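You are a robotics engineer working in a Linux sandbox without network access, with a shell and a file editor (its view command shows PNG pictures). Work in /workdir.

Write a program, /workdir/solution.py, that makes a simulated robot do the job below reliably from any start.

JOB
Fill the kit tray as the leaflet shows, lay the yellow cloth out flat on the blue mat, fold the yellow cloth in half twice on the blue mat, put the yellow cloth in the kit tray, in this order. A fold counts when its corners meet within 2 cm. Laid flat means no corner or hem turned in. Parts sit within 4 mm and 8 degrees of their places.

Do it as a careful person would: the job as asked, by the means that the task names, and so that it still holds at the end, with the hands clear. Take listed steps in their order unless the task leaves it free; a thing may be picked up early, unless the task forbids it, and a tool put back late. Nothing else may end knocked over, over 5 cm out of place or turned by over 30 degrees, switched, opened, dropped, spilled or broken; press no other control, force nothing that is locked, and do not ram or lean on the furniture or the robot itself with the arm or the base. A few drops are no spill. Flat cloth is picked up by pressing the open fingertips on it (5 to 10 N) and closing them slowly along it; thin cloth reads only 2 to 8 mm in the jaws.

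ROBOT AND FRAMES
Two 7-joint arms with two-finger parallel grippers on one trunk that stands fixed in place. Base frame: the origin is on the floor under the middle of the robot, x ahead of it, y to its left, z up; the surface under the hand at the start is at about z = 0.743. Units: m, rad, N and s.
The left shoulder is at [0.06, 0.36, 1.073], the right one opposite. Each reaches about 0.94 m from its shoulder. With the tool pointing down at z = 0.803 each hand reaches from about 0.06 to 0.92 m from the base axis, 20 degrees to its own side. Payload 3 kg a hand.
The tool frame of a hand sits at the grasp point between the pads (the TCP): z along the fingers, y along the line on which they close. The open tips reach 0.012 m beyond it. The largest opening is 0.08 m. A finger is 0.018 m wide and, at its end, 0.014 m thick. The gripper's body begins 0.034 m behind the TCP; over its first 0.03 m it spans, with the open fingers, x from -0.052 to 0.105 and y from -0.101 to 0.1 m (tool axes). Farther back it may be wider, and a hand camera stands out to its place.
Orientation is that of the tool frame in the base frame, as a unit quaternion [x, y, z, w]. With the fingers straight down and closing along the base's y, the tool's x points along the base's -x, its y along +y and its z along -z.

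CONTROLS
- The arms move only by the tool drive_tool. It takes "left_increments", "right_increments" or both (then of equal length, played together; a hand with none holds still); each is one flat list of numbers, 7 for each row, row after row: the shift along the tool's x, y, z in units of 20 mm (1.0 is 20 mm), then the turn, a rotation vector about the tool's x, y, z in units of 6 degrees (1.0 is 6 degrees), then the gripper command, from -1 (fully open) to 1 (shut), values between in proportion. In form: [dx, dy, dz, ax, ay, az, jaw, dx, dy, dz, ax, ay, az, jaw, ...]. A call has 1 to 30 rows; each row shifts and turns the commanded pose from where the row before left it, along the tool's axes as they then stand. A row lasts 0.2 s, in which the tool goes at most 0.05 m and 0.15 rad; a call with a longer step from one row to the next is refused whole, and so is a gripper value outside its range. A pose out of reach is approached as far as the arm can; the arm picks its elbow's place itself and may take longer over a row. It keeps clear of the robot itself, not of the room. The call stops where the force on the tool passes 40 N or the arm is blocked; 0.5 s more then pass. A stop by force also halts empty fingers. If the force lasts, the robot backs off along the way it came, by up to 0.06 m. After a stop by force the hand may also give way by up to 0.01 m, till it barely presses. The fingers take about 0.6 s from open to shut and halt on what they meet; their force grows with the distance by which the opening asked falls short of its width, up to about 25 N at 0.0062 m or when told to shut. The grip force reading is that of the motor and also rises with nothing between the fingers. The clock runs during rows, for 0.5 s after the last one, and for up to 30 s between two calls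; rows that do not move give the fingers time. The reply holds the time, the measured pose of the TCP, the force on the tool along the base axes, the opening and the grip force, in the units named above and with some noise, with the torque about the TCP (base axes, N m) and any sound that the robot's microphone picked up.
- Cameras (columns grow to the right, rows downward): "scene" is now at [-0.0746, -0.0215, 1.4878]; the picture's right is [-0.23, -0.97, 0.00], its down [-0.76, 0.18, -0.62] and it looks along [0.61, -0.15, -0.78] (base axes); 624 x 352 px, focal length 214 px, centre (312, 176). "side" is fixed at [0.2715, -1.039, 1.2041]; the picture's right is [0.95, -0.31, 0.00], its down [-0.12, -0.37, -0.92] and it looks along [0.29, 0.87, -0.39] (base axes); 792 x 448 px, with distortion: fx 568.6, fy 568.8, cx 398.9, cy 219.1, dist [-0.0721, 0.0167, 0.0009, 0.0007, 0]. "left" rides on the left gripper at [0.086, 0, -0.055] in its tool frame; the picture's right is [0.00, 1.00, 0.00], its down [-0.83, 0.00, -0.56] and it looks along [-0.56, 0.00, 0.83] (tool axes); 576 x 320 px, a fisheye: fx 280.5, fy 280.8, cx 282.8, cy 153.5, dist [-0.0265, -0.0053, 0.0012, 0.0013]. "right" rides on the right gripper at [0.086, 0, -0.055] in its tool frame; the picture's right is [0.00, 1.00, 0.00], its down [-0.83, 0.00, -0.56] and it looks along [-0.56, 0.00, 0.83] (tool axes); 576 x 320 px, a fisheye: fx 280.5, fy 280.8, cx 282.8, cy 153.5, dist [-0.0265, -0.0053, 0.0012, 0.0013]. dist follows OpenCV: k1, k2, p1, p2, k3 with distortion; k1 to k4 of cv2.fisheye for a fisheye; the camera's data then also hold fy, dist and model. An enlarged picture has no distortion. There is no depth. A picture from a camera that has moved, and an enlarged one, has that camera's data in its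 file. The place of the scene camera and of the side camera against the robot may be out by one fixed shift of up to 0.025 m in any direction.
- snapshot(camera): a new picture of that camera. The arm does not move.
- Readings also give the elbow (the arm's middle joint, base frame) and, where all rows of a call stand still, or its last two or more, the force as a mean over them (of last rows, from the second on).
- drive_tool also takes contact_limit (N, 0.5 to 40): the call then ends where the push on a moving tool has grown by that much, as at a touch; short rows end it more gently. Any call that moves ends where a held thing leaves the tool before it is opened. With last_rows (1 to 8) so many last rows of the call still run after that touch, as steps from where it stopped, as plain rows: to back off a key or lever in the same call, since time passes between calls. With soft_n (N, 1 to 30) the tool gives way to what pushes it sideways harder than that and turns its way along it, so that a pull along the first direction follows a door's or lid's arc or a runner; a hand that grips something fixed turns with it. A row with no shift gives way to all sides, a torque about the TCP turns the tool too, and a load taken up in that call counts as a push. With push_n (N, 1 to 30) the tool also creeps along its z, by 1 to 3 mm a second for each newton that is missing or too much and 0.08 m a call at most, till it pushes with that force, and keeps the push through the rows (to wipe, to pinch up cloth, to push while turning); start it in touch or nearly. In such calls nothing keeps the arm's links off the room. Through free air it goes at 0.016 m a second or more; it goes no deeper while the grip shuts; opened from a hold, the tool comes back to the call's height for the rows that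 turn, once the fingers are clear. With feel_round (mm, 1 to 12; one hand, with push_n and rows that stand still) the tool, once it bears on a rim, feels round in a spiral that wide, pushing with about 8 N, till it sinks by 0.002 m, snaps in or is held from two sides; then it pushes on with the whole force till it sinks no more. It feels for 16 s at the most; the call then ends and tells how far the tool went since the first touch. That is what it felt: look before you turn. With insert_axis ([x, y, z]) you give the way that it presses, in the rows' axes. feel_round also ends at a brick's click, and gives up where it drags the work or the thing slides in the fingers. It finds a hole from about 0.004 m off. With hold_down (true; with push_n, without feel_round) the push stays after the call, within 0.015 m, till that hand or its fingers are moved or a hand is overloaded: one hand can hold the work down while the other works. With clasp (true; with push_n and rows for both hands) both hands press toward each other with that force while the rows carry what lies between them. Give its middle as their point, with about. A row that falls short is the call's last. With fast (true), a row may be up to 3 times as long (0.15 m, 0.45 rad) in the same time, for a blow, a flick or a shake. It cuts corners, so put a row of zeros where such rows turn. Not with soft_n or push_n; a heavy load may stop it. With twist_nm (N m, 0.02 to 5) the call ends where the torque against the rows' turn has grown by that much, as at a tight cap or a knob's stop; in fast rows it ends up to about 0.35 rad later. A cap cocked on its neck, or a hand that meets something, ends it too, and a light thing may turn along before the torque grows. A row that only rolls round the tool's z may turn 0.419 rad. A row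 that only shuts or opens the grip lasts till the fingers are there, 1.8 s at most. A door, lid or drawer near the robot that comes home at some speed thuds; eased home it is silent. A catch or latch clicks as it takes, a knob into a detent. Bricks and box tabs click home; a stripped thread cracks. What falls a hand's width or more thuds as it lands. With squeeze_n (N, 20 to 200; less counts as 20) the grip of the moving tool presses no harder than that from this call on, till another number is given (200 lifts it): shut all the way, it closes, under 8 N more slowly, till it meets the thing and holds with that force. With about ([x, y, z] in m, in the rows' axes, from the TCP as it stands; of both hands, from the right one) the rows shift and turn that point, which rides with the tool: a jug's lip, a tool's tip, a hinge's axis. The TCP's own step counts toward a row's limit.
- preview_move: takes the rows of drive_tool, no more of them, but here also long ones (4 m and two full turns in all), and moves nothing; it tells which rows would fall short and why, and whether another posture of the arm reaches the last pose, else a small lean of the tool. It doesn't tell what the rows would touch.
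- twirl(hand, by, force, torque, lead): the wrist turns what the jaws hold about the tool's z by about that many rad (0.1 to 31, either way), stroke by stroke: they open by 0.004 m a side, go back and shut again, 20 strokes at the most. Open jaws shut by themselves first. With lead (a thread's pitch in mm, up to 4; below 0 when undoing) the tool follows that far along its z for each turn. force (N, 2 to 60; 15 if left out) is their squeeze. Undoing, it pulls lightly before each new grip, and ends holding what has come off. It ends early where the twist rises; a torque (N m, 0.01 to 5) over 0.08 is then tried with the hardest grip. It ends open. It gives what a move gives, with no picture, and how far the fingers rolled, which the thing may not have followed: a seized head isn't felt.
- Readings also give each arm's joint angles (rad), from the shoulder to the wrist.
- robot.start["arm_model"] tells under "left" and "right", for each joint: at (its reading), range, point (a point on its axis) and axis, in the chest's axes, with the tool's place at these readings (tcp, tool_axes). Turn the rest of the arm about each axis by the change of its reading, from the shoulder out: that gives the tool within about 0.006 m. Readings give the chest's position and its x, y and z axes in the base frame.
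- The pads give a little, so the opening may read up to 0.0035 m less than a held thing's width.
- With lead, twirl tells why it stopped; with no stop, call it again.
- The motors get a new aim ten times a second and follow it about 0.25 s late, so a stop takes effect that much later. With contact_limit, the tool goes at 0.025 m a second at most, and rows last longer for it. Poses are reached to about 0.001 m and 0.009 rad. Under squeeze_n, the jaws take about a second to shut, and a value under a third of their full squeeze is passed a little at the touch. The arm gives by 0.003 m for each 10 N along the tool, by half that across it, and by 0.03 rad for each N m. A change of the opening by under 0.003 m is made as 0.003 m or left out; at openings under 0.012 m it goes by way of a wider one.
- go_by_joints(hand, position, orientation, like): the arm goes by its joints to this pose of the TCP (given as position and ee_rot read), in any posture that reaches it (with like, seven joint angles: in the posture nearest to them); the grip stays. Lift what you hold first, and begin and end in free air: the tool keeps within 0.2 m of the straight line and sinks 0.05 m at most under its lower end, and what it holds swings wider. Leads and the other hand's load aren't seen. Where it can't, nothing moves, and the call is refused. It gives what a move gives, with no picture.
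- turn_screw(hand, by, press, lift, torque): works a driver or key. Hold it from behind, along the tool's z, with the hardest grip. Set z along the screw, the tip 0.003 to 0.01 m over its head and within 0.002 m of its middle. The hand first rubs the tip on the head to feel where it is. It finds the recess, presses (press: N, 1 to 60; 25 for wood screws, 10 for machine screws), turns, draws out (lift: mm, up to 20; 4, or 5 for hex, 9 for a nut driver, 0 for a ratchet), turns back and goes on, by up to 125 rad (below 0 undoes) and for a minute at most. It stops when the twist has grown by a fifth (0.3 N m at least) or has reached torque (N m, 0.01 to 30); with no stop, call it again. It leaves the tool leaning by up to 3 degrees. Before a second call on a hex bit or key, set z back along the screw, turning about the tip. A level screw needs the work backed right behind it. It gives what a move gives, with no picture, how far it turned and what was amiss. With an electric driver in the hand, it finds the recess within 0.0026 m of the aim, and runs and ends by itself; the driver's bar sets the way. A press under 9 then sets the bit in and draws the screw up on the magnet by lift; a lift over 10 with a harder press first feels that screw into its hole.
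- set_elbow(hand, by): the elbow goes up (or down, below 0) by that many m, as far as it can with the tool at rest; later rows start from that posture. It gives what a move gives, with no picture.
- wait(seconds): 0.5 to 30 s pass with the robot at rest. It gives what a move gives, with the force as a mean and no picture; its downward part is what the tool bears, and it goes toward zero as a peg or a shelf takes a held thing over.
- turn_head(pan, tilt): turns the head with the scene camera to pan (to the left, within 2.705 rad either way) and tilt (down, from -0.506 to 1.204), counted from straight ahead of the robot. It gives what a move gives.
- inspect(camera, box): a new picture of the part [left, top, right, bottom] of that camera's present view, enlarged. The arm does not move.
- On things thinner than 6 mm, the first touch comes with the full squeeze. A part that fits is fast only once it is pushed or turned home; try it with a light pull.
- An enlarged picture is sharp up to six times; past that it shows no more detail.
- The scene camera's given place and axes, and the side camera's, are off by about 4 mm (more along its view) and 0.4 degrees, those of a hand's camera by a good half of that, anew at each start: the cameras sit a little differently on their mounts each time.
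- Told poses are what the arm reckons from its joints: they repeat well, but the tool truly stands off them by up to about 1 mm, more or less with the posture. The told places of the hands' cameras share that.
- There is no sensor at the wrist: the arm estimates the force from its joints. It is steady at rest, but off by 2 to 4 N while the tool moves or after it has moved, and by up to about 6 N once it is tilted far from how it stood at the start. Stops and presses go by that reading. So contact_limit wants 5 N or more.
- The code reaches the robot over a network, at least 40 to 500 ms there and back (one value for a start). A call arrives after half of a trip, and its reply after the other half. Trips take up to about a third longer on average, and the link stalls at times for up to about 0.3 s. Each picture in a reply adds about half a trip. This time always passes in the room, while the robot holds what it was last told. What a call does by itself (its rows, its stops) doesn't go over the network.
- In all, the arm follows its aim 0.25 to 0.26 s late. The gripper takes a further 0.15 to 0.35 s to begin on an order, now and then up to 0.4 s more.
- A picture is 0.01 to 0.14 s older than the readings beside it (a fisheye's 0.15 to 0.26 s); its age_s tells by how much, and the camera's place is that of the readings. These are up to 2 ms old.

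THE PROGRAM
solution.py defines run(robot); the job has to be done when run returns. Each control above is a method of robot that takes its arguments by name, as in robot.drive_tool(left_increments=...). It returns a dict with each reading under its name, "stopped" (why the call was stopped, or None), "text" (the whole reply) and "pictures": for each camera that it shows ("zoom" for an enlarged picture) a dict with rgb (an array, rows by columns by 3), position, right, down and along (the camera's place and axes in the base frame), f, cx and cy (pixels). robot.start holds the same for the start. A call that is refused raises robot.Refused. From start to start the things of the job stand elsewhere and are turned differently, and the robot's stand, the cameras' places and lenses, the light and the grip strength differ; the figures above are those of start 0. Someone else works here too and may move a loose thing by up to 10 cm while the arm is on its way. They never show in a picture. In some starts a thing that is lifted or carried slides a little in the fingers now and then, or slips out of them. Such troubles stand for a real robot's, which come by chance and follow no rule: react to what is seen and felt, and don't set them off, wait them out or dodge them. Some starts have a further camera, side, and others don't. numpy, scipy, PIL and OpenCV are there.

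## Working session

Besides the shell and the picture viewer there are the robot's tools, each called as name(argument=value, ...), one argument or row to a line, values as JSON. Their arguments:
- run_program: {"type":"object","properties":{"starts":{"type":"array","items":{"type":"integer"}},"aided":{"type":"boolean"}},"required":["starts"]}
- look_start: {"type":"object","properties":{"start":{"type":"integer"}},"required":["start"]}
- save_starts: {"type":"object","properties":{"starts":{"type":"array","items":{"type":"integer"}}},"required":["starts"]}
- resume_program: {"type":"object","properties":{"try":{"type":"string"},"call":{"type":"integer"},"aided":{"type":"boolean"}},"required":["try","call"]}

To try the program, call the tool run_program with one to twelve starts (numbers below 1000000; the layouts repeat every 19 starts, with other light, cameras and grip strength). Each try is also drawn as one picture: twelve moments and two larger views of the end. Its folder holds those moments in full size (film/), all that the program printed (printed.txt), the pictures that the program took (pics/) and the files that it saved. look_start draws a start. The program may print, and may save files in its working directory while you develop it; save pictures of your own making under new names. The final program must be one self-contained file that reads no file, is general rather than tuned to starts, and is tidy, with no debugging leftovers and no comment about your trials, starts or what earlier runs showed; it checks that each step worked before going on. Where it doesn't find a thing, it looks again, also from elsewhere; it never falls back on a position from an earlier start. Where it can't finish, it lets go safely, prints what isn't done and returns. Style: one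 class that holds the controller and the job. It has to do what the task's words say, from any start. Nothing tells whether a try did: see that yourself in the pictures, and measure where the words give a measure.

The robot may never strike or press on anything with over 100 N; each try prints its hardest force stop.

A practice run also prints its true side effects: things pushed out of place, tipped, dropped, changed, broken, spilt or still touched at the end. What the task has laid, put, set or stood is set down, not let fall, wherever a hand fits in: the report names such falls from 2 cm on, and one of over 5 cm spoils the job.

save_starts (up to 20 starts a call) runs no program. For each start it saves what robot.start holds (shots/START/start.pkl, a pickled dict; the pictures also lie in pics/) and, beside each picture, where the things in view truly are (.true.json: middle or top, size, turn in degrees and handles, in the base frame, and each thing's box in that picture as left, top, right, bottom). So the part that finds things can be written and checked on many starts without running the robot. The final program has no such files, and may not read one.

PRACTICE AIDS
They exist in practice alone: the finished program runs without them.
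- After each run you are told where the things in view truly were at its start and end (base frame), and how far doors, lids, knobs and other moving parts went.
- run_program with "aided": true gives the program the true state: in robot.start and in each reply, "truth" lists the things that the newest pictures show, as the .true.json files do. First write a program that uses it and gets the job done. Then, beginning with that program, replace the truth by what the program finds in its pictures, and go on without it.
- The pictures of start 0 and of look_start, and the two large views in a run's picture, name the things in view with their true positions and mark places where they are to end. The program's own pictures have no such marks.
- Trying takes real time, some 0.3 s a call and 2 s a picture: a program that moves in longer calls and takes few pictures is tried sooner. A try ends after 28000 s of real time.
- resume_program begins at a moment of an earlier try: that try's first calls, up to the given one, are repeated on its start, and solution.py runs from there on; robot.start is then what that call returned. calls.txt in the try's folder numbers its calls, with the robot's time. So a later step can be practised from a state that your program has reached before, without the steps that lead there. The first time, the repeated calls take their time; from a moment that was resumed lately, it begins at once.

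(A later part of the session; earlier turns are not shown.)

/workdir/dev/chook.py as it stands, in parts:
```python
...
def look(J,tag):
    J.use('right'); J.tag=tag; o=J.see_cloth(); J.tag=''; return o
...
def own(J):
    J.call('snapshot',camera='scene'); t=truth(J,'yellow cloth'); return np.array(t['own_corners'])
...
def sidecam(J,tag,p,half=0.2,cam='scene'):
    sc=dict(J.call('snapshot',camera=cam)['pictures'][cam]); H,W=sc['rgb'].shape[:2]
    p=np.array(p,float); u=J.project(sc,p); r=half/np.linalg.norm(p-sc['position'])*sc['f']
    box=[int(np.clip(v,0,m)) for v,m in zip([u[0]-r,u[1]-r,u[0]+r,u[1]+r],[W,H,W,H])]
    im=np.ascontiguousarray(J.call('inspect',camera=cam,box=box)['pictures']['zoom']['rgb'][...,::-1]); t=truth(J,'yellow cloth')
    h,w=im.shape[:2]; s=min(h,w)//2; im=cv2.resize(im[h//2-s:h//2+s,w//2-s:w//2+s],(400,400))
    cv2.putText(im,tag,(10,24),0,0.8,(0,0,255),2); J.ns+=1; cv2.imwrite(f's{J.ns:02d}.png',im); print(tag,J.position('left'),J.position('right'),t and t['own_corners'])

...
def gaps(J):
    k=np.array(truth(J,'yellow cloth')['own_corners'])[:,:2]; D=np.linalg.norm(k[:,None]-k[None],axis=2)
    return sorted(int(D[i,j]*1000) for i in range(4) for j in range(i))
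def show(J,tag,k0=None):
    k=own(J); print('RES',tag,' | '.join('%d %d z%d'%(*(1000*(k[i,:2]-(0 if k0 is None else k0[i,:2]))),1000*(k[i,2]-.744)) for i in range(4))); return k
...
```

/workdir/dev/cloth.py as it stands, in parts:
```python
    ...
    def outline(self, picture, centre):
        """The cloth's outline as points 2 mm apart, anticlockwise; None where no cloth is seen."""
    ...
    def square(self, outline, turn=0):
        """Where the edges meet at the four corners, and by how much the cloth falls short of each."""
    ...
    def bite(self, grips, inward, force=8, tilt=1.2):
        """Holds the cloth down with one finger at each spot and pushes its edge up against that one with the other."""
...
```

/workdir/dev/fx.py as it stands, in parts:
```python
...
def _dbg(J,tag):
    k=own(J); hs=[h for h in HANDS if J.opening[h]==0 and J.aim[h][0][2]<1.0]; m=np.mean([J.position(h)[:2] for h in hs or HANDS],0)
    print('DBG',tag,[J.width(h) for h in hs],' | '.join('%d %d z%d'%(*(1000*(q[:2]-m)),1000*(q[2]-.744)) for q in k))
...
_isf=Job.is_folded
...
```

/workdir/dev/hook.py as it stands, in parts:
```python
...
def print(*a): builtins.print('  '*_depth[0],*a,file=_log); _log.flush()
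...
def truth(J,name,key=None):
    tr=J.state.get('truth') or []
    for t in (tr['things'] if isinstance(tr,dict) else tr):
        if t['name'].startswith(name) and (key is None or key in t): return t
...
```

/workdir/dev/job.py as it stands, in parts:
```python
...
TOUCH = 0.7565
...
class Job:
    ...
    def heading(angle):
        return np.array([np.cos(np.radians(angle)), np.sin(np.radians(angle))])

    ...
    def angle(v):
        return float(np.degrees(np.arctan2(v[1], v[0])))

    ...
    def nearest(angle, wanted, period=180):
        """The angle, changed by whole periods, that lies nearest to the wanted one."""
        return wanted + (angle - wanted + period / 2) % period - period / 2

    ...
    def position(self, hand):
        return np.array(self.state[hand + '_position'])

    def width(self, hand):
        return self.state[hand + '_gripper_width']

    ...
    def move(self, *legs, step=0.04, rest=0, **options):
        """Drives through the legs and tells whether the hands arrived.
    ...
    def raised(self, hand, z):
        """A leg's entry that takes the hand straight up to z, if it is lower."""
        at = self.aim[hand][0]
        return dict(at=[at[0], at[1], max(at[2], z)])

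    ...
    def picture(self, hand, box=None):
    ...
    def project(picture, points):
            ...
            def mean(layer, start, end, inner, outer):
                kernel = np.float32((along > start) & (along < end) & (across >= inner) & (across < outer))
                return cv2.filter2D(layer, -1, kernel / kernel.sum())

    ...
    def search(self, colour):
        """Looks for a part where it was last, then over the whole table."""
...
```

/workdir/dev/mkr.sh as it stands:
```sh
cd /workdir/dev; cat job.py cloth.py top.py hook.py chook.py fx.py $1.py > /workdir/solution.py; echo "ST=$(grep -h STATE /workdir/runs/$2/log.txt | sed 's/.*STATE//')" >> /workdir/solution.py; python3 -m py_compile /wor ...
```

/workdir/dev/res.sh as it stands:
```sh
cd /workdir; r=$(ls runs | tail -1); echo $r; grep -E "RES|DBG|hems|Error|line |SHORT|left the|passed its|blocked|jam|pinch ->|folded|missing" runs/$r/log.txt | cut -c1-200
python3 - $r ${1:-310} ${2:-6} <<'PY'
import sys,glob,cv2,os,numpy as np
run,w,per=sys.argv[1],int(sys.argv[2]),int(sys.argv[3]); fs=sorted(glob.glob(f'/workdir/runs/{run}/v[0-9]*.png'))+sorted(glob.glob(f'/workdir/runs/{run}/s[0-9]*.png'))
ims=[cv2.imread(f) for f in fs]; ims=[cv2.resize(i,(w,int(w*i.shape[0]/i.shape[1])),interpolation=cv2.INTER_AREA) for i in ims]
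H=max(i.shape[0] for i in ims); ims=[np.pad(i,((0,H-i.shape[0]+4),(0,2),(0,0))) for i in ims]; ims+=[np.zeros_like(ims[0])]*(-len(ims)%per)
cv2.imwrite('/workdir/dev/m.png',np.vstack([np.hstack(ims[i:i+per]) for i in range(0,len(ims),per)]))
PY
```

```bash
cd /workdir; for s in 39 40 41 43 45 46 48 49; do echo "== $s"; grep -E "first_fold arr|second_fold arr|stow arr|DBG|folded|RES f|jam|SHORT|~ .*push_n': (9|10|14)" runs/096_start$s/log.txt | awk '/first_fold/{p=1} /RES f1 F|RES f3/{print; p=0} p' | cut -c1-170 | head -24; done
```

```text
== 39
 first_fold arr(583, 2) t=749 c=338
   ~ 340 {'push_n': 9}  l[0.6447, 0.031, 0.7566] F[-1.8, -0.3, 9.5] w0.002 r[0.6687, -0.1961, 0.7565] F[0.8, 1.5, 8.3] w0.0021
   DBG up [0.002, 0.0021] 136 -78 z51 | 130 -61 z35 | -115 83 z33 | -111 76 z32
   DBG down [0.002, 0.0021] 78 -178 z5 | 66 -178 z0 | -184 -37 z0 | -184 -45 z0
 SHORT {left:{at:[0.5138, 0.1093, 0.8992],pitch:0},right:{at:[0.8327, -0.0758, 0.8965],pitch:0}} [0.5138, 0.1097, 0.8992] [0.811, -0.0654, 0.8961]
 folded 1 0.1484 0.3061 0.959 [ 7. -1.  5.  3.] [300. 146. 297. 148.]
 RES f1 T [7, 12] c 358
 second_fold arr(437, 2) t=795 c=358
   ~ 361 {'push_n': 10}  l[0.6499, -0.0324, 0.7566] F[-2.5, 1.6, 9.6] w0.0061
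   ~ 364 {'push_n': 9}  r[0.5957, -0.1285, 0.757] F[2.7, -0.3, 10.1] w0.007
   jam [0.0018, 0.007]
   DBG up [0.0018, 0.002] -25 -65 z30 | 86 17 z0 | 17 23 z0 | -26 -52 z29
   DBG down [0.0021, 0.002] -144 6 z0 | -39 95 z0 | -117 140 z0 | -144 15 z3
 folded 2 0.1886 0.1974 0.73 [ 5.  3. -1. 13.] [147. 124. 161. 212.]
 RES f2 F [138] c 381
 folded 1 0.1886 0.1974 0.73 [ 5.  3. -1. 13.] [147. 124. 161. 212.]
 RES f1 F [9, 90] c 381
== 40
 first_fold arr(585, 2) t=683 c=285
   ~ 287 {'push_n': 9}  l[0.5265, 0.0888, 0.7566] F[0.0, 0.6, 8.7] w0.0022 r[0.5342, -0.1444, 0.7562] F[0.4, 1.1, 9.2] w0.0022
   DBG up [0.0022, 0.0022] -129 98 z62 | 119 -55 z35 | 116 -86 z37 | -120 67 z35
   DBG down [0.0022, 0.0022] -190 6 z0 | 45 -175 z0 | 58 -183 z14 | -186 -33 z6
 folded 1 0.1511 0.312 0.937 [15.  5. -0.  5.] [316. 150. 291. 153.]
 RES f1 T [12, 32] c 301
   ~ 307 {'push_n': 9}  l[0.5866, -0.1306, 0.757] F[0.1, -1.3, 7.2] w0.002
   ~ 316 {'push_n': 9}  r[0.4839, 0.0944, 0.7561] F[1.3, 0.7, 9.0] w0.002
   ~ 332 {'push_n': 9}  r[0.5768, 0.0569, 0.756] F[-1.7, 0.5, 8.9] w0.0023
   jam [0.0081, 0.0022]
 RES flat 0.99 290 409 t 943 c 382
 first_fold arr(584, 2) t=943 c=382
   ~ 384 {'push_n': 9}  l[0.5392, 0.0955, 0.7569] F[-1.2, 1.1, 8.8] w0.0022 r[0.537, -0.1364, 0.7561] F[0.3, -0.5, 8.9] w0.002
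   DBG up [0.002, 0.002] 127 -63 z33 | -130 68 z35 | -140 77 z53 | 113 -65 z32
   DBG down [0.002, 0.002] 63 -180 z0 | -192 -34 z4 | -196 -19 z0 | 49 -180 z1
 folded 1 0.1486 0.306 0.957 [6. 4. 3. 0.] [307. 148. 294. 146.]
 RES f1 T [13, 14] c 398
 second_fold arr(439, 2) t=985 c=398
   ~ 401 {'push_n': 10}  l[0.546, 0.0357, 0.757] F[-1.7, 0.2, 10.7] w0.0088
   ~ 404 {'push_n': 9}  r[0.4792, -0.0537, 0.7569] F[1.3, -0.8, 8.7] w0.0072
   jam [0.0023, 0.0072]
   DBG up [0.0023, 0.0016] 66 1 z0 | -8 52 z0 | -44 -35 z20 | -45 -36 z48
   DBG down [0.0023, 0.0016] -71 59 z0 | -121 133 z5 | -148 33 z0 | -109 29 z4
 folded 2 0.1817 0.1954 0.729 [-2. 12.  9.  2.] [146. 146. 149. 182.]
== 41
 first_fold arr(590, 2) t=670 c=296
   ~ 298 {'push_n': 9}  l[0.6163, 0.1018, 0.7569] F[-2.3, 0.2, 9.0] w0.0021 r[0.6038, -0.1359, 0.7569] F[0.2, 1.0, 9.5] w0.0021
   DBG up [0.0021, 0.0021] 122 -80 z34 | 133 -58 z39 | -118 86 z30 | -131 60 z36
   DBG down [0.0021, 0.0021] 58 -187 z3 | 60 -182 z0 | -191 -30 z7 | -190 -33 z16
 SHORT {left:{at:[0.4967, 0.1687, 0.898],pitch:0},right:{at:[0.8243, -0.0251, 0.897],pitch:0}} [0.5271, 0.1507, 0.8979] [0.7824, -0.0005, 0.8972]
 folded 1 0.1505 0.303 0.966 [5. 5. 2. 3.] [304. 146. 298. 150.]
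 RES f1 T [1, 3] c 316
 second_fold arr(442, 2) t=722 c=316
   ~ 319 {'push_n': 10}  l[0.6376, 0.028, 0.7573] F[-2.0, -0.2, 10.3] w0.003
   ~ 322 {'push_n': 9}  r[0.581, -0.0688, 0.7577] F[-1.1, 1.9, 8.2] w0.0049
   DBG up [0.0027, 0.0049] -23 -62 z31 | -32 -51 z25 | -38 -48 z28 | -44 -42 z27
   DBG down [0.0029, 0.0049] -141 -6 z2 | -146 -2 z7 | -150 3 z11 | -151 5 z14
 folded 2 0.1519 0.1523 0.959 [4. 6. 8. 5.] [150. 151. 150. 151.]
 RES f2 T [17] c 336
 stow arr(289, 2) t=773 c=336
   ~ 341 {'push_n': 14}  r[0.5721, 0.0044, 0.7585] F[2.8, -1.0, 14.0] w0.0068
   DBG up [0.0059] -69 44 z0 | -67 51 z5 | -65 53 z5 | -56 64 z14
   DBG down [0.0059] -71 73 z5 | -66 73 z11 | -64 73 z13 | -61 76 z18
 folded 3 0.1274 0.1541 0.953 [9. 8. 2. 5.] [151. 125. 156. 125.]
 RES f3 F [10] c 353
== 43
 first_fold arr(574, 2) t=765 c=351
   ~ 353 {'push_n': 9}  l[0.6078, -0.0057, 0.7559] F[1.8, 0.4, 8.7] w0.0021 r[0.6251, -0.2321, 0.7565] F[-1.2, 0.7, 7.8] w0.0021
   DBG up [0.0021, 0.0021] -137 38 z41 | 120 -58 z38 | 130 -79 z62 | -118 58 z32
   DBG down [0.0021, 0.0021] -187 -38 z19 | 59 -179 z0 | 87 -161 z12 | -176 -48 z6
 folded 1 0.1466 0.3018 0.97 [ 3. 12.  1.  3.] [303. 145. 294. 147.]
 RES f1 T [12, 21] c 367
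 second_fold arr(433, 2) t=816 c=367
   ~ 370 {'push_n': 10}  l[0.644, -0.0747, 0.7563] F[-0.1, 0.5, 9.0] w0.0018
   ~ 373 {'push_n': 9}  r[0.5934, -0.1718, 0.7573] F[-1.6, -0.3, 10.5] w0.0081
   jam [0.0018, 0.0081]
   DBG up [0.0018, 0.0013] -60 -14 z23 | -9 -45 z52 | 37 -22 z9 | -35 11 z0
   DBG down [0.0021, 0.0013] -151 19 z10 | -95 -31 z6 | -107 45 z8 | -136 58 z18
 folded 2 0.159 0.1683 0.849 [-6. 27.  2.  2.] [159. 156. 145. 147.]
 RES f2 F [101] c 390
 folded 1 0.159 0.1683 0.849 [-6. 27.  2.  2.] [159. 156. 145. 147.]
 RES f1 F [33, 39] c 390
== 45
 first_fold arr(585, 2) t=465 c=222
   ~ 224 {'push_n': 9}  l[0.5697, -0.0443, 0.7564] F[-0.9, 1.8, 9.3] w0.002 r[0.5586, -0.2742, 0.7563] F[0.1, -1.8, 8.1] w0.002
   SHORT {left:{at:(0.3954,-0.2237,0.9215),yaw:-30,roll:0},right:{at:(0.5956,-0.3393,0.9215),yaw:150,roll:0}} [0.4054, -0.2112, 0.9212] [0.5961, -0.3395, 0.9207]
   DBG up [0.002, 0.002] 131 -73 z35 | -94 101 z38 | -121 84 z32 | 116 -78 z31
   DBG down [0.002, 0.002] 65 -186 z0 | -187 -39 z0 | -190 -39 z10 | 58 -184 z3
 folded 1 0.1489 0.2989 0.972 [-3. -0.  2.  1.] [296. 146. 298. 136.]
 RES f1 T [3, 7] c 238
 second_fold arr(441, 2) t=504 c=238
   ~ 241 {'push_n': 10}  l[0.5874, -0.1224, 0.7568] F[0.1, 0.1, 8.9] w0.0031
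   ~ 244 {'push_n': 9}  r[0.532, -0.2181, 0.7573] F[-0.5, -0.4, 7.8] w0.0022
   DBG up [0.0031, 0.0022] 7 -12 z-1 | -9 9 z1 | -44 -49 z32 | -28 -52 z30
   DBG down [0.0031, 0.0022] -120 81 z15 | -129 75 z0 | -146 2 z3 | -116 3 z3
 folded 2 0.1511 0.1694 0.867 [-9.  1.  2. 18.] [120. 144. 162. 159.]
 RES f2 F [80] c 258
 folded 1 0.1511 0.1694 0.867 [-9.  1.  2. 18.] [120. 144. 162. 159.]
 RES f1 F [7, 28] c 258
== 46
 first_fold arr(582, 2) t=894 c=414
   ~ 416 {'push_n': 9}  l[0.6116, 0.0142, 0.7562] F[0.9, -0.8, 10.4] w0.0019 r[0.5907, -0.2198, 0.7559] F[1.2, -1.1, 10.3] w0.0019
   DBG up [0.0019, 0.0019] 130 -59 z32 | 130 -65 z37 | -131 63 z33 | -111 71 z49
   DBG down [0.0019, 0.0019] 64 -181 z3 | 63 -186 z0 | -192 -40 z2 | -172 -32 z0
 folded 1 0.1498 0.2997 0.975 [3. 3. 0. 4.] [298. 150. 294. 148.]
 RES f1 T [4, 20] c 430
 second_fold arr(439, 2) t=931 c=430
   ~ 433 {'push_n': 10}  l[0.6376, -0.0732, 0.7567] F[2.3, 0.0, 9.4] w0.0028
   ~ 436 {'push_n': 9}  r[0.5813, -0.1694, 0.7569] F[-0.4, 0.1, 10.2] w0.0022
   DBG up [0.0028, 0.0022] -2 -27 z0 | -35 -43 z30 | -46 -49 z29 | -3 -3 z13
   DBG down [0.0028, 0.0022] -128 42 z0 | -136 8 z11 | -148 5 z10 | -122 66 z2
 folded 2 0.1665 0.1732 0.827 [-7.  1.  3.  1.] [132. 140. 143. 162.]
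 RES f2 F [67] c 450
 folded 1 0.1665 0.1732 0.827 [-7.  1.  3.  1.] [132. 140. 143. 162.]
 RES f1 F [12, 23] c 450
 RES f1 F [53, 112] c 470
== 48
 first_fold arr(578, 2) t=532 c=261
   ~ 263 {'push_n': 9}  l[0.5747, -0.0469, 0.7564] F[1.4, -0.9, 8.3] w0.002 r[0.5754, -0.2802, 0.7561] F[-0.5, -0.7, 9.0] w0.002
   DBG up [0.002, 0.002] 136 -82 z54 | 139 -56 z34 | -125 62 z36 | -120 53 z30
   DBG down [0.002, 0.002] 83 -176 z7 | 70 -184 z1 | -183 -35 z10 | -180 -48 z15
 folded 1 0.1475 0.3015 0.961 [11.  4.  7.  2.] [301. 143. 295. 150.]
 RES f1 T [13, 13] c 277
 second_fold arr(432, 2) t=574 c=277
   ~ 280 {'push_n': 10}  l[0.5905, -0.1202, 0.7565] F[-2.1, 1.6, 10.2] w0.002
   ~ 283 {'push_n': 9}  r[0.5369, -0.2183, 0.7567] F[-0.9, -1.1, 7.9] w0.002
   DBG up [0.002, 0.002] -29 -48 z27 | 77 8 z0 | 19 33 z4 | -40 -46 z30
   DBG down [0.002, 0.002] -142 5 z0 | -65 84 z0 | -116 142 z6 | -143 6 z9
   ~ 303 {'push_n': 9}  l[0.5566, -0.1772, 0.7571] F[-1.3, -0.8, 9.4] w0.0024
   ~ 315 {'push_n': 9}  l[0.481, 0.161, 0.7538] F[0.1, 1.0, 9.2] w0.0024
   ~ 327 {'push_n': 9}  l[0.598, 0.1708, 0.7544] F[0.5, 1.8, 7.3] w0.0024
   ~ 336 {'push_n': 9}  r[0.5725, 0.157, 0.7529] F[-0.8, -1.0, 8.8] w0.002
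   ~ 350 {'push_n': 9}  r[0.562, -0.112, 0.7567] F[-0.3, -0.8, 8.7] w0.0104
   jam [0.0104]
   jam [0.01]
   jam [0.0088, 0.012]
 RES flat 0.98 287 405 t 878 c 406
 first_fold arr(576, 2) t=879 c=406
   ~ 408 {'push_n': 9}  l[0.5916, -0.0447, 0.7562] F[-2.1, 1.2, 10.0] w0.0024 r[0.5643, -0.2748, 0.7563] F[-1.2, -0.6, 8.2] w0.0016
   DBG up [0.0024, 0.002] 117 -77 z35 | 131 -66 z35 | -131 59 z53 | -138 47 z54
   DBG down [0.0024, 0.002] 55 -182 z7 | 66 -181 z0 | -182 -26 z7 | -184 -22 z16
== 49
 first_fold arr(583, 2) t=644 c=323
   ~ 325 {'push_n': 9}  l[0.5334, -0.0009, 0.7567] F[0.7, -1.0, 9.0] w0.0022 r[0.5448, -0.2309, 0.7566] F[0.0, 2.7, 7.1] w0.002
   DBG up [0.0022, 0.002] -132 83 z54 | -118 75 z32 | 133 -66 z36 | 106 -87 z35
   DBG down [0.0022, 0.002] -191 -21 z0 | -188 -41 z0 | 69 -183 z0 | 57 -183 z8
 folded 1 0.1484 0.3047 0.956 [10.  2.  3.  2.] [303. 151. 294. 148.]
 RES f1 T [12, 18] c 339
 second_fold arr(438, 2) t=682 c=339
   ~ 342 {'push_n': 10}  l[0.5867, -0.0656, 0.7568] F[4.1, 0.1, 11.2] w0.002
   ~ 345 {'push_n': 9}  r[0.5224, -0.1557, 0.7571] F[-2.0, 1.1, 10.4] w0.0015
   DBG up [0.002, 0.0015] -28 -30 z14 | 24 66 z0 | 34 -24 z0 | -10 -62 z46
   DBG down [0.002, 0.0015] -151 17 z0 | -111 162 z1 | -115 45 z0 | -119 -8 z2
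 folded 2 0.1809 0.2054 0.708 [ 4.  7.  1. 30.] [137. 133. 173. 177.]
 RES f2 F [172] c 359
 folded 1 0.1809 0.2054 0.708 [ 4.  7.  1. 30.] [137. 133. 173. 177.]
 RES f1 F [40, 47] c 359
```

```bash
cd /workdir; cat > dev/folds.py <<'E'
import sys,glob,re,cv2,numpy as np
run=sys.argv[1]; w=int(sys.argv[2]) if len(sys.argv)>2 else 260; per=int(sys.argv[3]) if len(sys.argv)>3 else 6
ims=[]
for d in sorted(glob.glob(f'/workdir/runs/{run}_start*'),key=lambda s:int(s.split('start')[-1])):
    last=0; seen=set()
    for l in open(d+'/log.txt'):
        m=re.search(r'VIEW (\d+)',l)
        if m: last=int(m[1])
        m=re.search(r'RES (flat|f\d)( \w (\[.*\]))?',l)
        if m and last not in seen and (len(sys.argv)<5 or m[1] in sys.argv[4].split(',')):
            seen.add(last); im=cv2.imread(f'{d}/v{last:02d}.png')[60:480,60:480]; im=cv2.resize(im,(w,w),interpolation=cv2.INTER_AREA)
            cv2.putText(im,f"{d.split('start')[-1]}:{last} {m[1]} {m[3] or ''}",(3,18),0,0.55,(255,255,255),2); ims.append(im)
ims+=[np.zeros_like(ims[0])]*(-len(ims)%per)
cv2.imwrite('/workdir/dev/m.png',np.vstack([np.hstack(ims[i:i+per]) for i in range(0,len(ims),per)]))
E
python3 dev/folds.py 096 270 6
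```

```text
(no output)
```

View /workdir/dev/m.png

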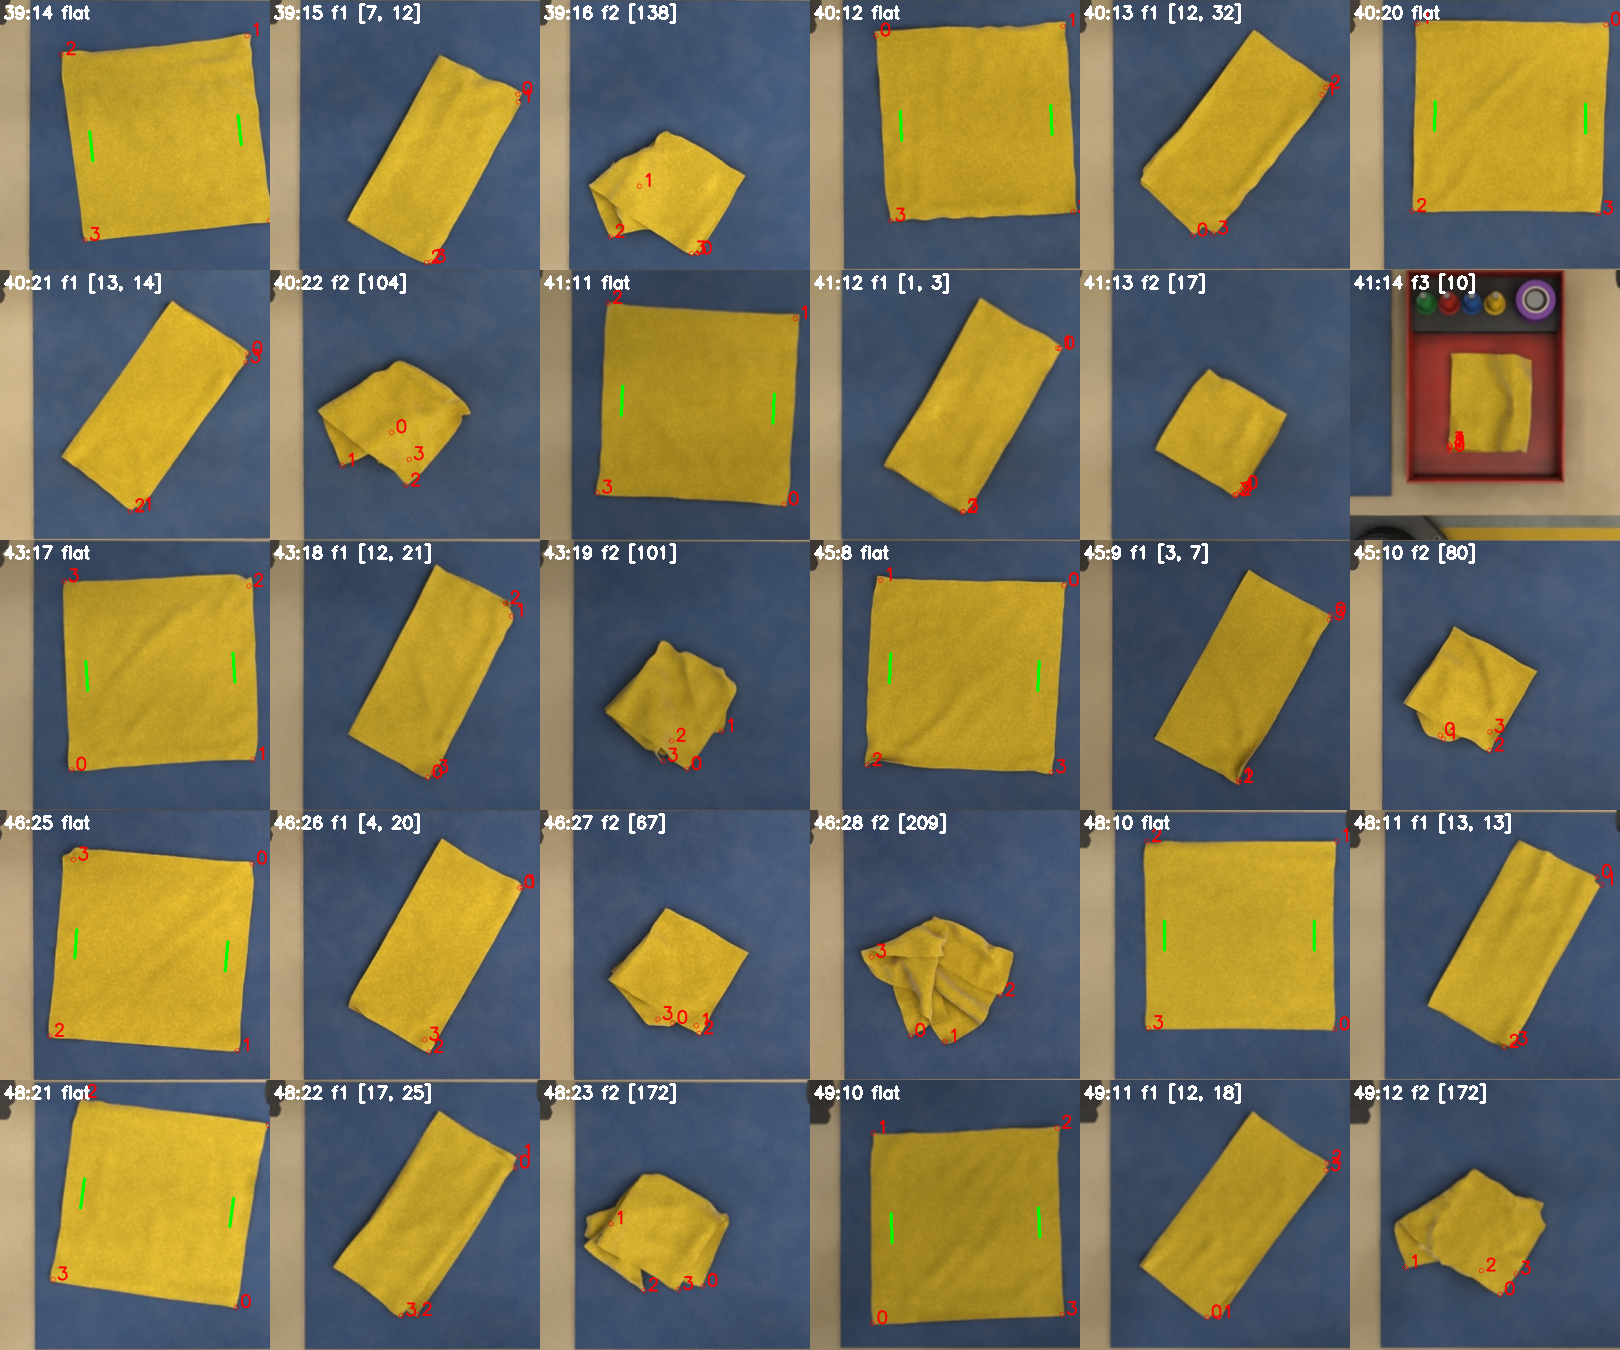

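```bash
cd /workdir; cat > dev/z.py <<'E'
def raw(J,tag):
    pic=J.picture('right'); im=np.ascontiguousarray(np.uint8(np.clip(pic['rgb'],0,255))[...,::-1]); t=truth(J,'yellow cloth')
    if t:
        for k in t['own_corners']: q=tuple(int(v) for v in np.clip(J.project(pic,k),-999,9999)); cv2.circle(im,q,4,(0,0,255),1)
    cv2.putText(im,f"{tag} {J.width('right')}",(5,24),0,0.8,(0,0,255),2); J.ns+=1; cv2.imwrite(f's{J.ns:02d}.png',im)
    pickle.dump(dict(truth=t,tag=tag,at=J.position('right'),pic={**pic,'rgb':np.uint8(np.clip(pic['rgb'],0,255))}),open(f'r{J.ns:02d}.pkl','wb')); return pic
def zfold(J,o,turn):
    nr,fr,fl,nl=J.square(o,turn)[0]; a=J.angle(fl+nl-fr-nr); d=J.heading(a); mid=(fl+nl)/2
    J.bite({'right':(mid-0.075*d,a-90,0.08)},-d,14,1.3); raw(J,'shut'); _dbg(J,'shut')
    R=lambda p,z,**k:{'right':dict(at=[*p,TOUCH+z],**k)}
    J.move({'right':dict(J.raised('right',TOUCH+0.01),roll=0)},step=0.004); here=J.aim['right'][0][:2]
    Y=J.heading(90); base=np.array([J.mat[0]-0.03,J.mat[1]-0.13])
    J.move(R(here-0.05*d,0.12),R(here-0.08*d,0.25),R(base+0.24*Y,0.26,yaw=0),step=0.03,rest=3); _dbg(J,'hang'); sidecam(J,'hang',J.position('right')-[0,0,0.12],0.2)
    J.move(*[R(base+y*Y,z) for y,z in((0.24,0.232),(0.15,0.195),(0.07,0.145),(0,0.085))],rest=1); _dbg(J,'back'); raw(J,'back')
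    def end():
        k=own(J); k=k[np.argsort(-np.linalg.norm(k[:,:2]-J.position('right')[:2],axis=1)+5*k[:,2])[:2]]; return k
    k=own(J); k=k[np.argsort(k[:,2])[:2],:2]; E=k.mean(0); print('RES free corners',np.round(k*1000))
    pic=J.picture('right'); o=J.outline(pic,J.mat); pts=o[o[:,1]>E[1]-0.04]; (c,s,t)=cv2.minAreaRect(np.float32(pts)); t=J.nearest(t,0,90); d=J.heading(t+90); n=J.heading(t)
    E=(pts@d).max()*d+((pts@n).max()+(pts@n).min())/2*n; print('RES end',E,t,s)
    J.move(*[R(E-b*d,z,yaw=t) for b,z in((0.15,0.08),(0.12,0.065),(0.095,0.04))],step=0.02,rest=1); _dbg(J,'over'); raw(J,'over')
    J.move(*[R(E-b*d,z) for b,z in((0.08,0.018),(0.075,0.009))],step=0.01,rest=1); _dbg(J,'down'); raw(J,'down'); sidecam(J,'down',J.position('right'),0.14)
    J.move(R(E-0.075*d,0.007,jaws=0.08),rest=4); _dbg(J,'open'); raw(J,'open')
    J.move({'right':J.raised('right',0.85)}); sidecam(J,'free',[*E-0.075*d,0.75],0.14); o=look(J,'f2'); _isf(J,o,2); print('RES f2',gaps(J)); show(J,'f2')
    return o
E
cp dev/z.py dev/d4.py; echo "def dev(J): restore(J,ST); zfold(J,look(J,'a'),-30)" >> dev/d4.py; sh dev/mkr.sh d4 048_start32
```

```text
(no output)
```

resume_program(
  try="077_start32",
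  call=239,
  aided=true,
)

```text
start 32: the program ran to its end; ended at 539 s after 37 calls; force stops 0; side effects: none; picture: runs/097_start32/film.png
truly, at the start (base frame, m): green service fuse middle [0.515, 0.286, 0.765], turned -145.0 degrees; red service fuse middle [0.492, 0.34, 0.765], turned 35.0 degrees; blue service fuse middle [0.385, 0.276, 0.765], turned 121.0 degrees; yellow service fuse middle [0.453, 0.168, 0.765], turned 53.0 degrees; purple tape roll middle [0.441, 0.429, 0.749], turned -129.0 degrees; yellow cloth middle [0.649, 0.293, 0.757], its own corners [[0.666, 0.39, 0.741], [0.646, 0.3, 0.741], [0.603, 0.157, 0.741], [0.578, 0.321, 0.742]], 26% lying open; blue mat top [0.56, -0.07, 0.743], turned -90.0 degrees; kit tray top [0.49, -0.415, 0.744], turned -90.0 degrees; service kit leaflet middle [0.933, -0.275, 0.873], turned -84.0 degrees; kit tray middle [0.53, -0.415, 0.76], turned -90.0 degrees
truly, at the end (base frame, m): green service fuse middle [0.639, -0.328, 0.769], turned -118.0 degrees; red service fuse middle [0.639, -0.361, 0.769], turned 64.0 degrees; blue service fuse middle [0.64, -0.396, 0.769], turned 129.0 degrees; yellow service fuse middle [0.639, -0.429, 0.769], turned 70.0 degrees; purple tape roll middle [0.639, -0.486, 0.771], turned -102.0 degrees; yellow cloth middle [0.625, -0.214, 0.756], its own corners [[0.495, -0.241, 0.744], [0.525, -0.227, 0.745], [0.627, -0.225, 0.749], [0.642, -0.214, 0.744]], 26% lying open; blue mat top [0.56, -0.07, 0.743], turned -90.0 degrees; kit tray top [0.49, -0.415, 0.744], turned -90.0 degrees
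```

```bash
cd /workdir; sh dev/res.sh 400 4; grep "~" runs/$(ls runs|tail -1)/log.txt | cut -c1-160
```

```text
097_start32
 pinch -> True [0.0084]
 DBG shut [0.0084] -165 11 z0 | -164 14 z0 | 97 -125 z0 | 96 -125 z1
 DBG hang [] -30 -210 z125 | -30 -212 z121 | 78 -230 z129 | 83 -216 z130
 DBG back [0.0026] -55 42 z0 | -54 42 z2 | 78 22 z5 | 96 22 z0
 RES free corners [[ 471. -156.]
 RES end [ 0.64073154 -0.08786759] 0.08977069705724716 (0.3878938555717468, 0.11767565459012985)
 DBG over [0.0026] -134 -38 z0 | -111 -32 z1 | -13 -11 z8 | 2 0 z2
 DBG down [0.0026] -133 -67 z0 | -108 -54 z0 | -13 -33 z6 | 3 -18 z-1
 DBG open [] -65 -379 z0 | -35 -365 z0 | 66 -366 z5 | 80 -353 z0
 folded 2 0.1365 0.1983 0.807 [ 4. -4. 28. 10.] [199.  88. 182. 139.]
 RES f2 [18, 33, 102, 117, 132, 149]
 RES f2 495 -241 z0 | 525 -227 z1 | 627 -225 z5 | 642 -214 z0
 ~ 6 {'push_n': 14}  r[0.5588, -0.0683, 0.7561] F[0.4, 3.3, 15.4] w0.0084
```

View /workdir/dev/m.png

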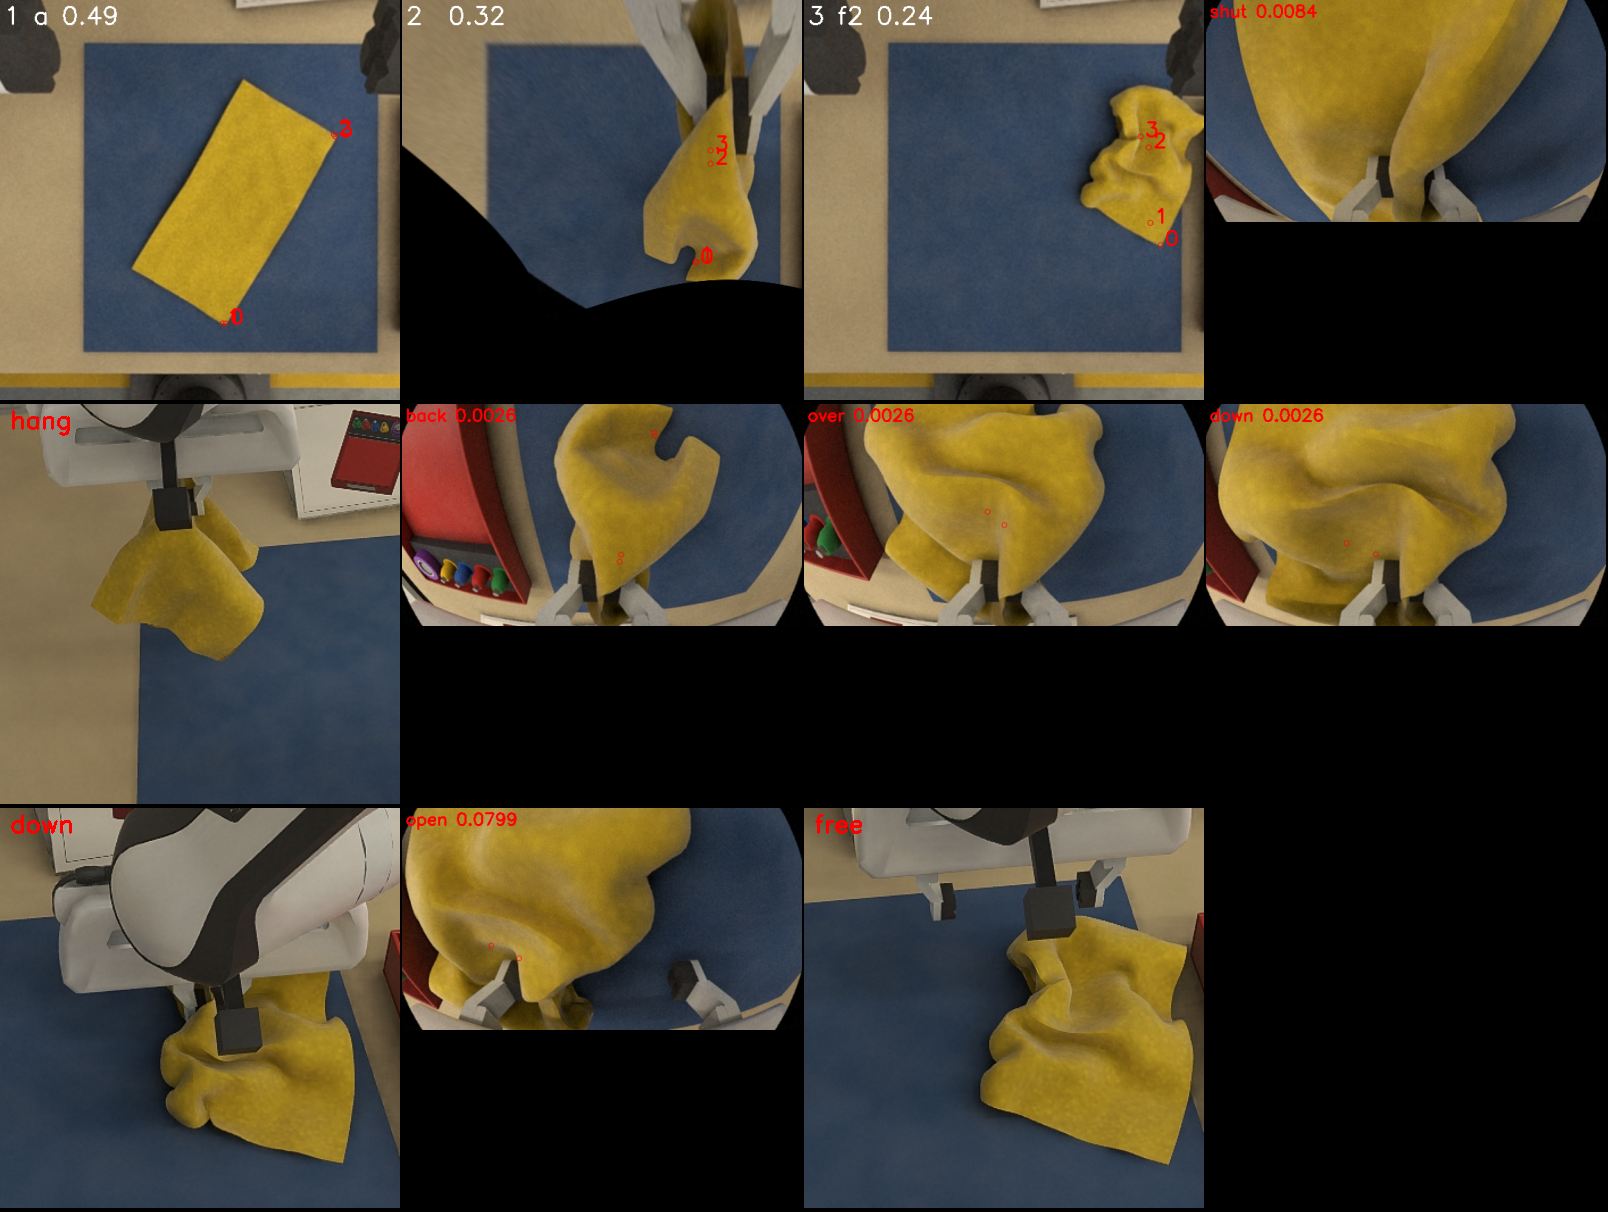

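```bash
cd /workdir; cp dev/z.py dev/d4.py; echo "def dev(J): restore(J,ST); zfold(J,look(J,'a'),60)" >> dev/d4.py; sh dev/mkr.sh d4 048_start32
```

```text
(no output)
```

resume_program(
  try="077_start32",
  call=239,
  aided=true,
)

```text
start 32: the program ran to its end; ended at 539 s after 37 calls; force stops 0; side effects: none; picture: runs/098_start32/film.png
truly, at the start (base frame, m): green service fuse middle [0.515, 0.286, 0.765], turned -145.0 degrees; red service fuse middle [0.492, 0.34, 0.765], turned 35.0 degrees; blue service fuse middle [0.385, 0.276, 0.765], turned 121.0 degrees; yellow service fuse middle [0.453, 0.168, 0.765], turned 53.0 degrees; purple tape roll middle [0.441, 0.429, 0.749], turned -129.0 degrees; yellow cloth middle [0.649, 0.293, 0.757], its own corners [[0.666, 0.39, 0.741], [0.646, 0.3, 0.741], [0.603, 0.157, 0.741], [0.578, 0.321, 0.742]], 26% lying open; blue mat top [0.56, -0.07, 0.743], turned -90.0 degrees; kit tray top [0.49, -0.415, 0.744], turned -90.0 degrees; service kit leaflet middle [0.933, -0.275, 0.873], turned -84.0 degrees; kit tray middle [0.53, -0.415, 0.76], turned -90.0 degrees
truly, at the end (base frame, m): green service fuse middle [0.639, -0.328, 0.769], turned -118.0 degrees; red service fuse middle [0.639, -0.361, 0.769], turned 64.0 degrees; blue service fuse middle [0.64, -0.396, 0.769], turned 129.0 degrees; yellow service fuse middle [0.639, -0.429, 0.769], turned 70.0 degrees; purple tape roll middle [0.639, -0.486, 0.771], turned -102.0 degrees; yellow cloth middle [0.522, -0.088, 0.75], its own corners [[0.466, -0.034, 0.747], [0.465, -0.035, 0.747], [0.464, 0.001, 0.746], [0.451, -0.021, 0.744]], 25% lying open; blue mat top [0.56, -0.07, 0.743], turned -90.0 degrees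; kit tray top [0.49, -0.415, 0.744], turned -90.0 degrees
```

```bash
cd /workdir; sh dev/res.sh 400 4; grep "~" runs/$(ls runs|tail -1)/log.txt | cut -c1-160
```

```text
098_start32
 pinch -> True [0.0062]
 DBG shut [0.0062] -66 -19 z0 | -62 -18 z0 | 149 -173 z0 | 147 -174 z2
 DBG hang [] -34 -167 z260 | -35 -167 z258 | -39 -180 z20 | -43 -191 z36
 DBG back [0.0029] -52 38 z85 | -53 37 z83 | -62 199 z7 | -74 177 z1
 RES free corners [[451. -21.]
 RES end [0.52516149 0.00769765] 0.20111915469169617 (0.14702129364013672, 0.05648389831185341)
 DBG over [0.0029] -56 32 z39 | -61 28 z38 | -61 88 z8 | -74 66 z1
 DBG down [0.0029] -55 32 z10 | -61 28 z8 | -61 68 z8 | -74 46 z1
 DBG open [] -36 -221 z3 | -37 -221 z3 | -38 -185 z2 | -51 -207 z0
 folded 2 0.1508 0.165 0.866 [10.  1.  3. 10.] [151. 121. 146. 176.]
 RES f2 [1, 19, 19, 25, 35, 36]
 RES f2 466 -34 z3 | 465 -35 z3 | 464 1 z2 | 451 -21 z0
 ~ 6 {'push_n': 14}  r[0.4887, -0.0336, 0.7565] F[-2.8, 1.0, 14.2] w0.0062
```

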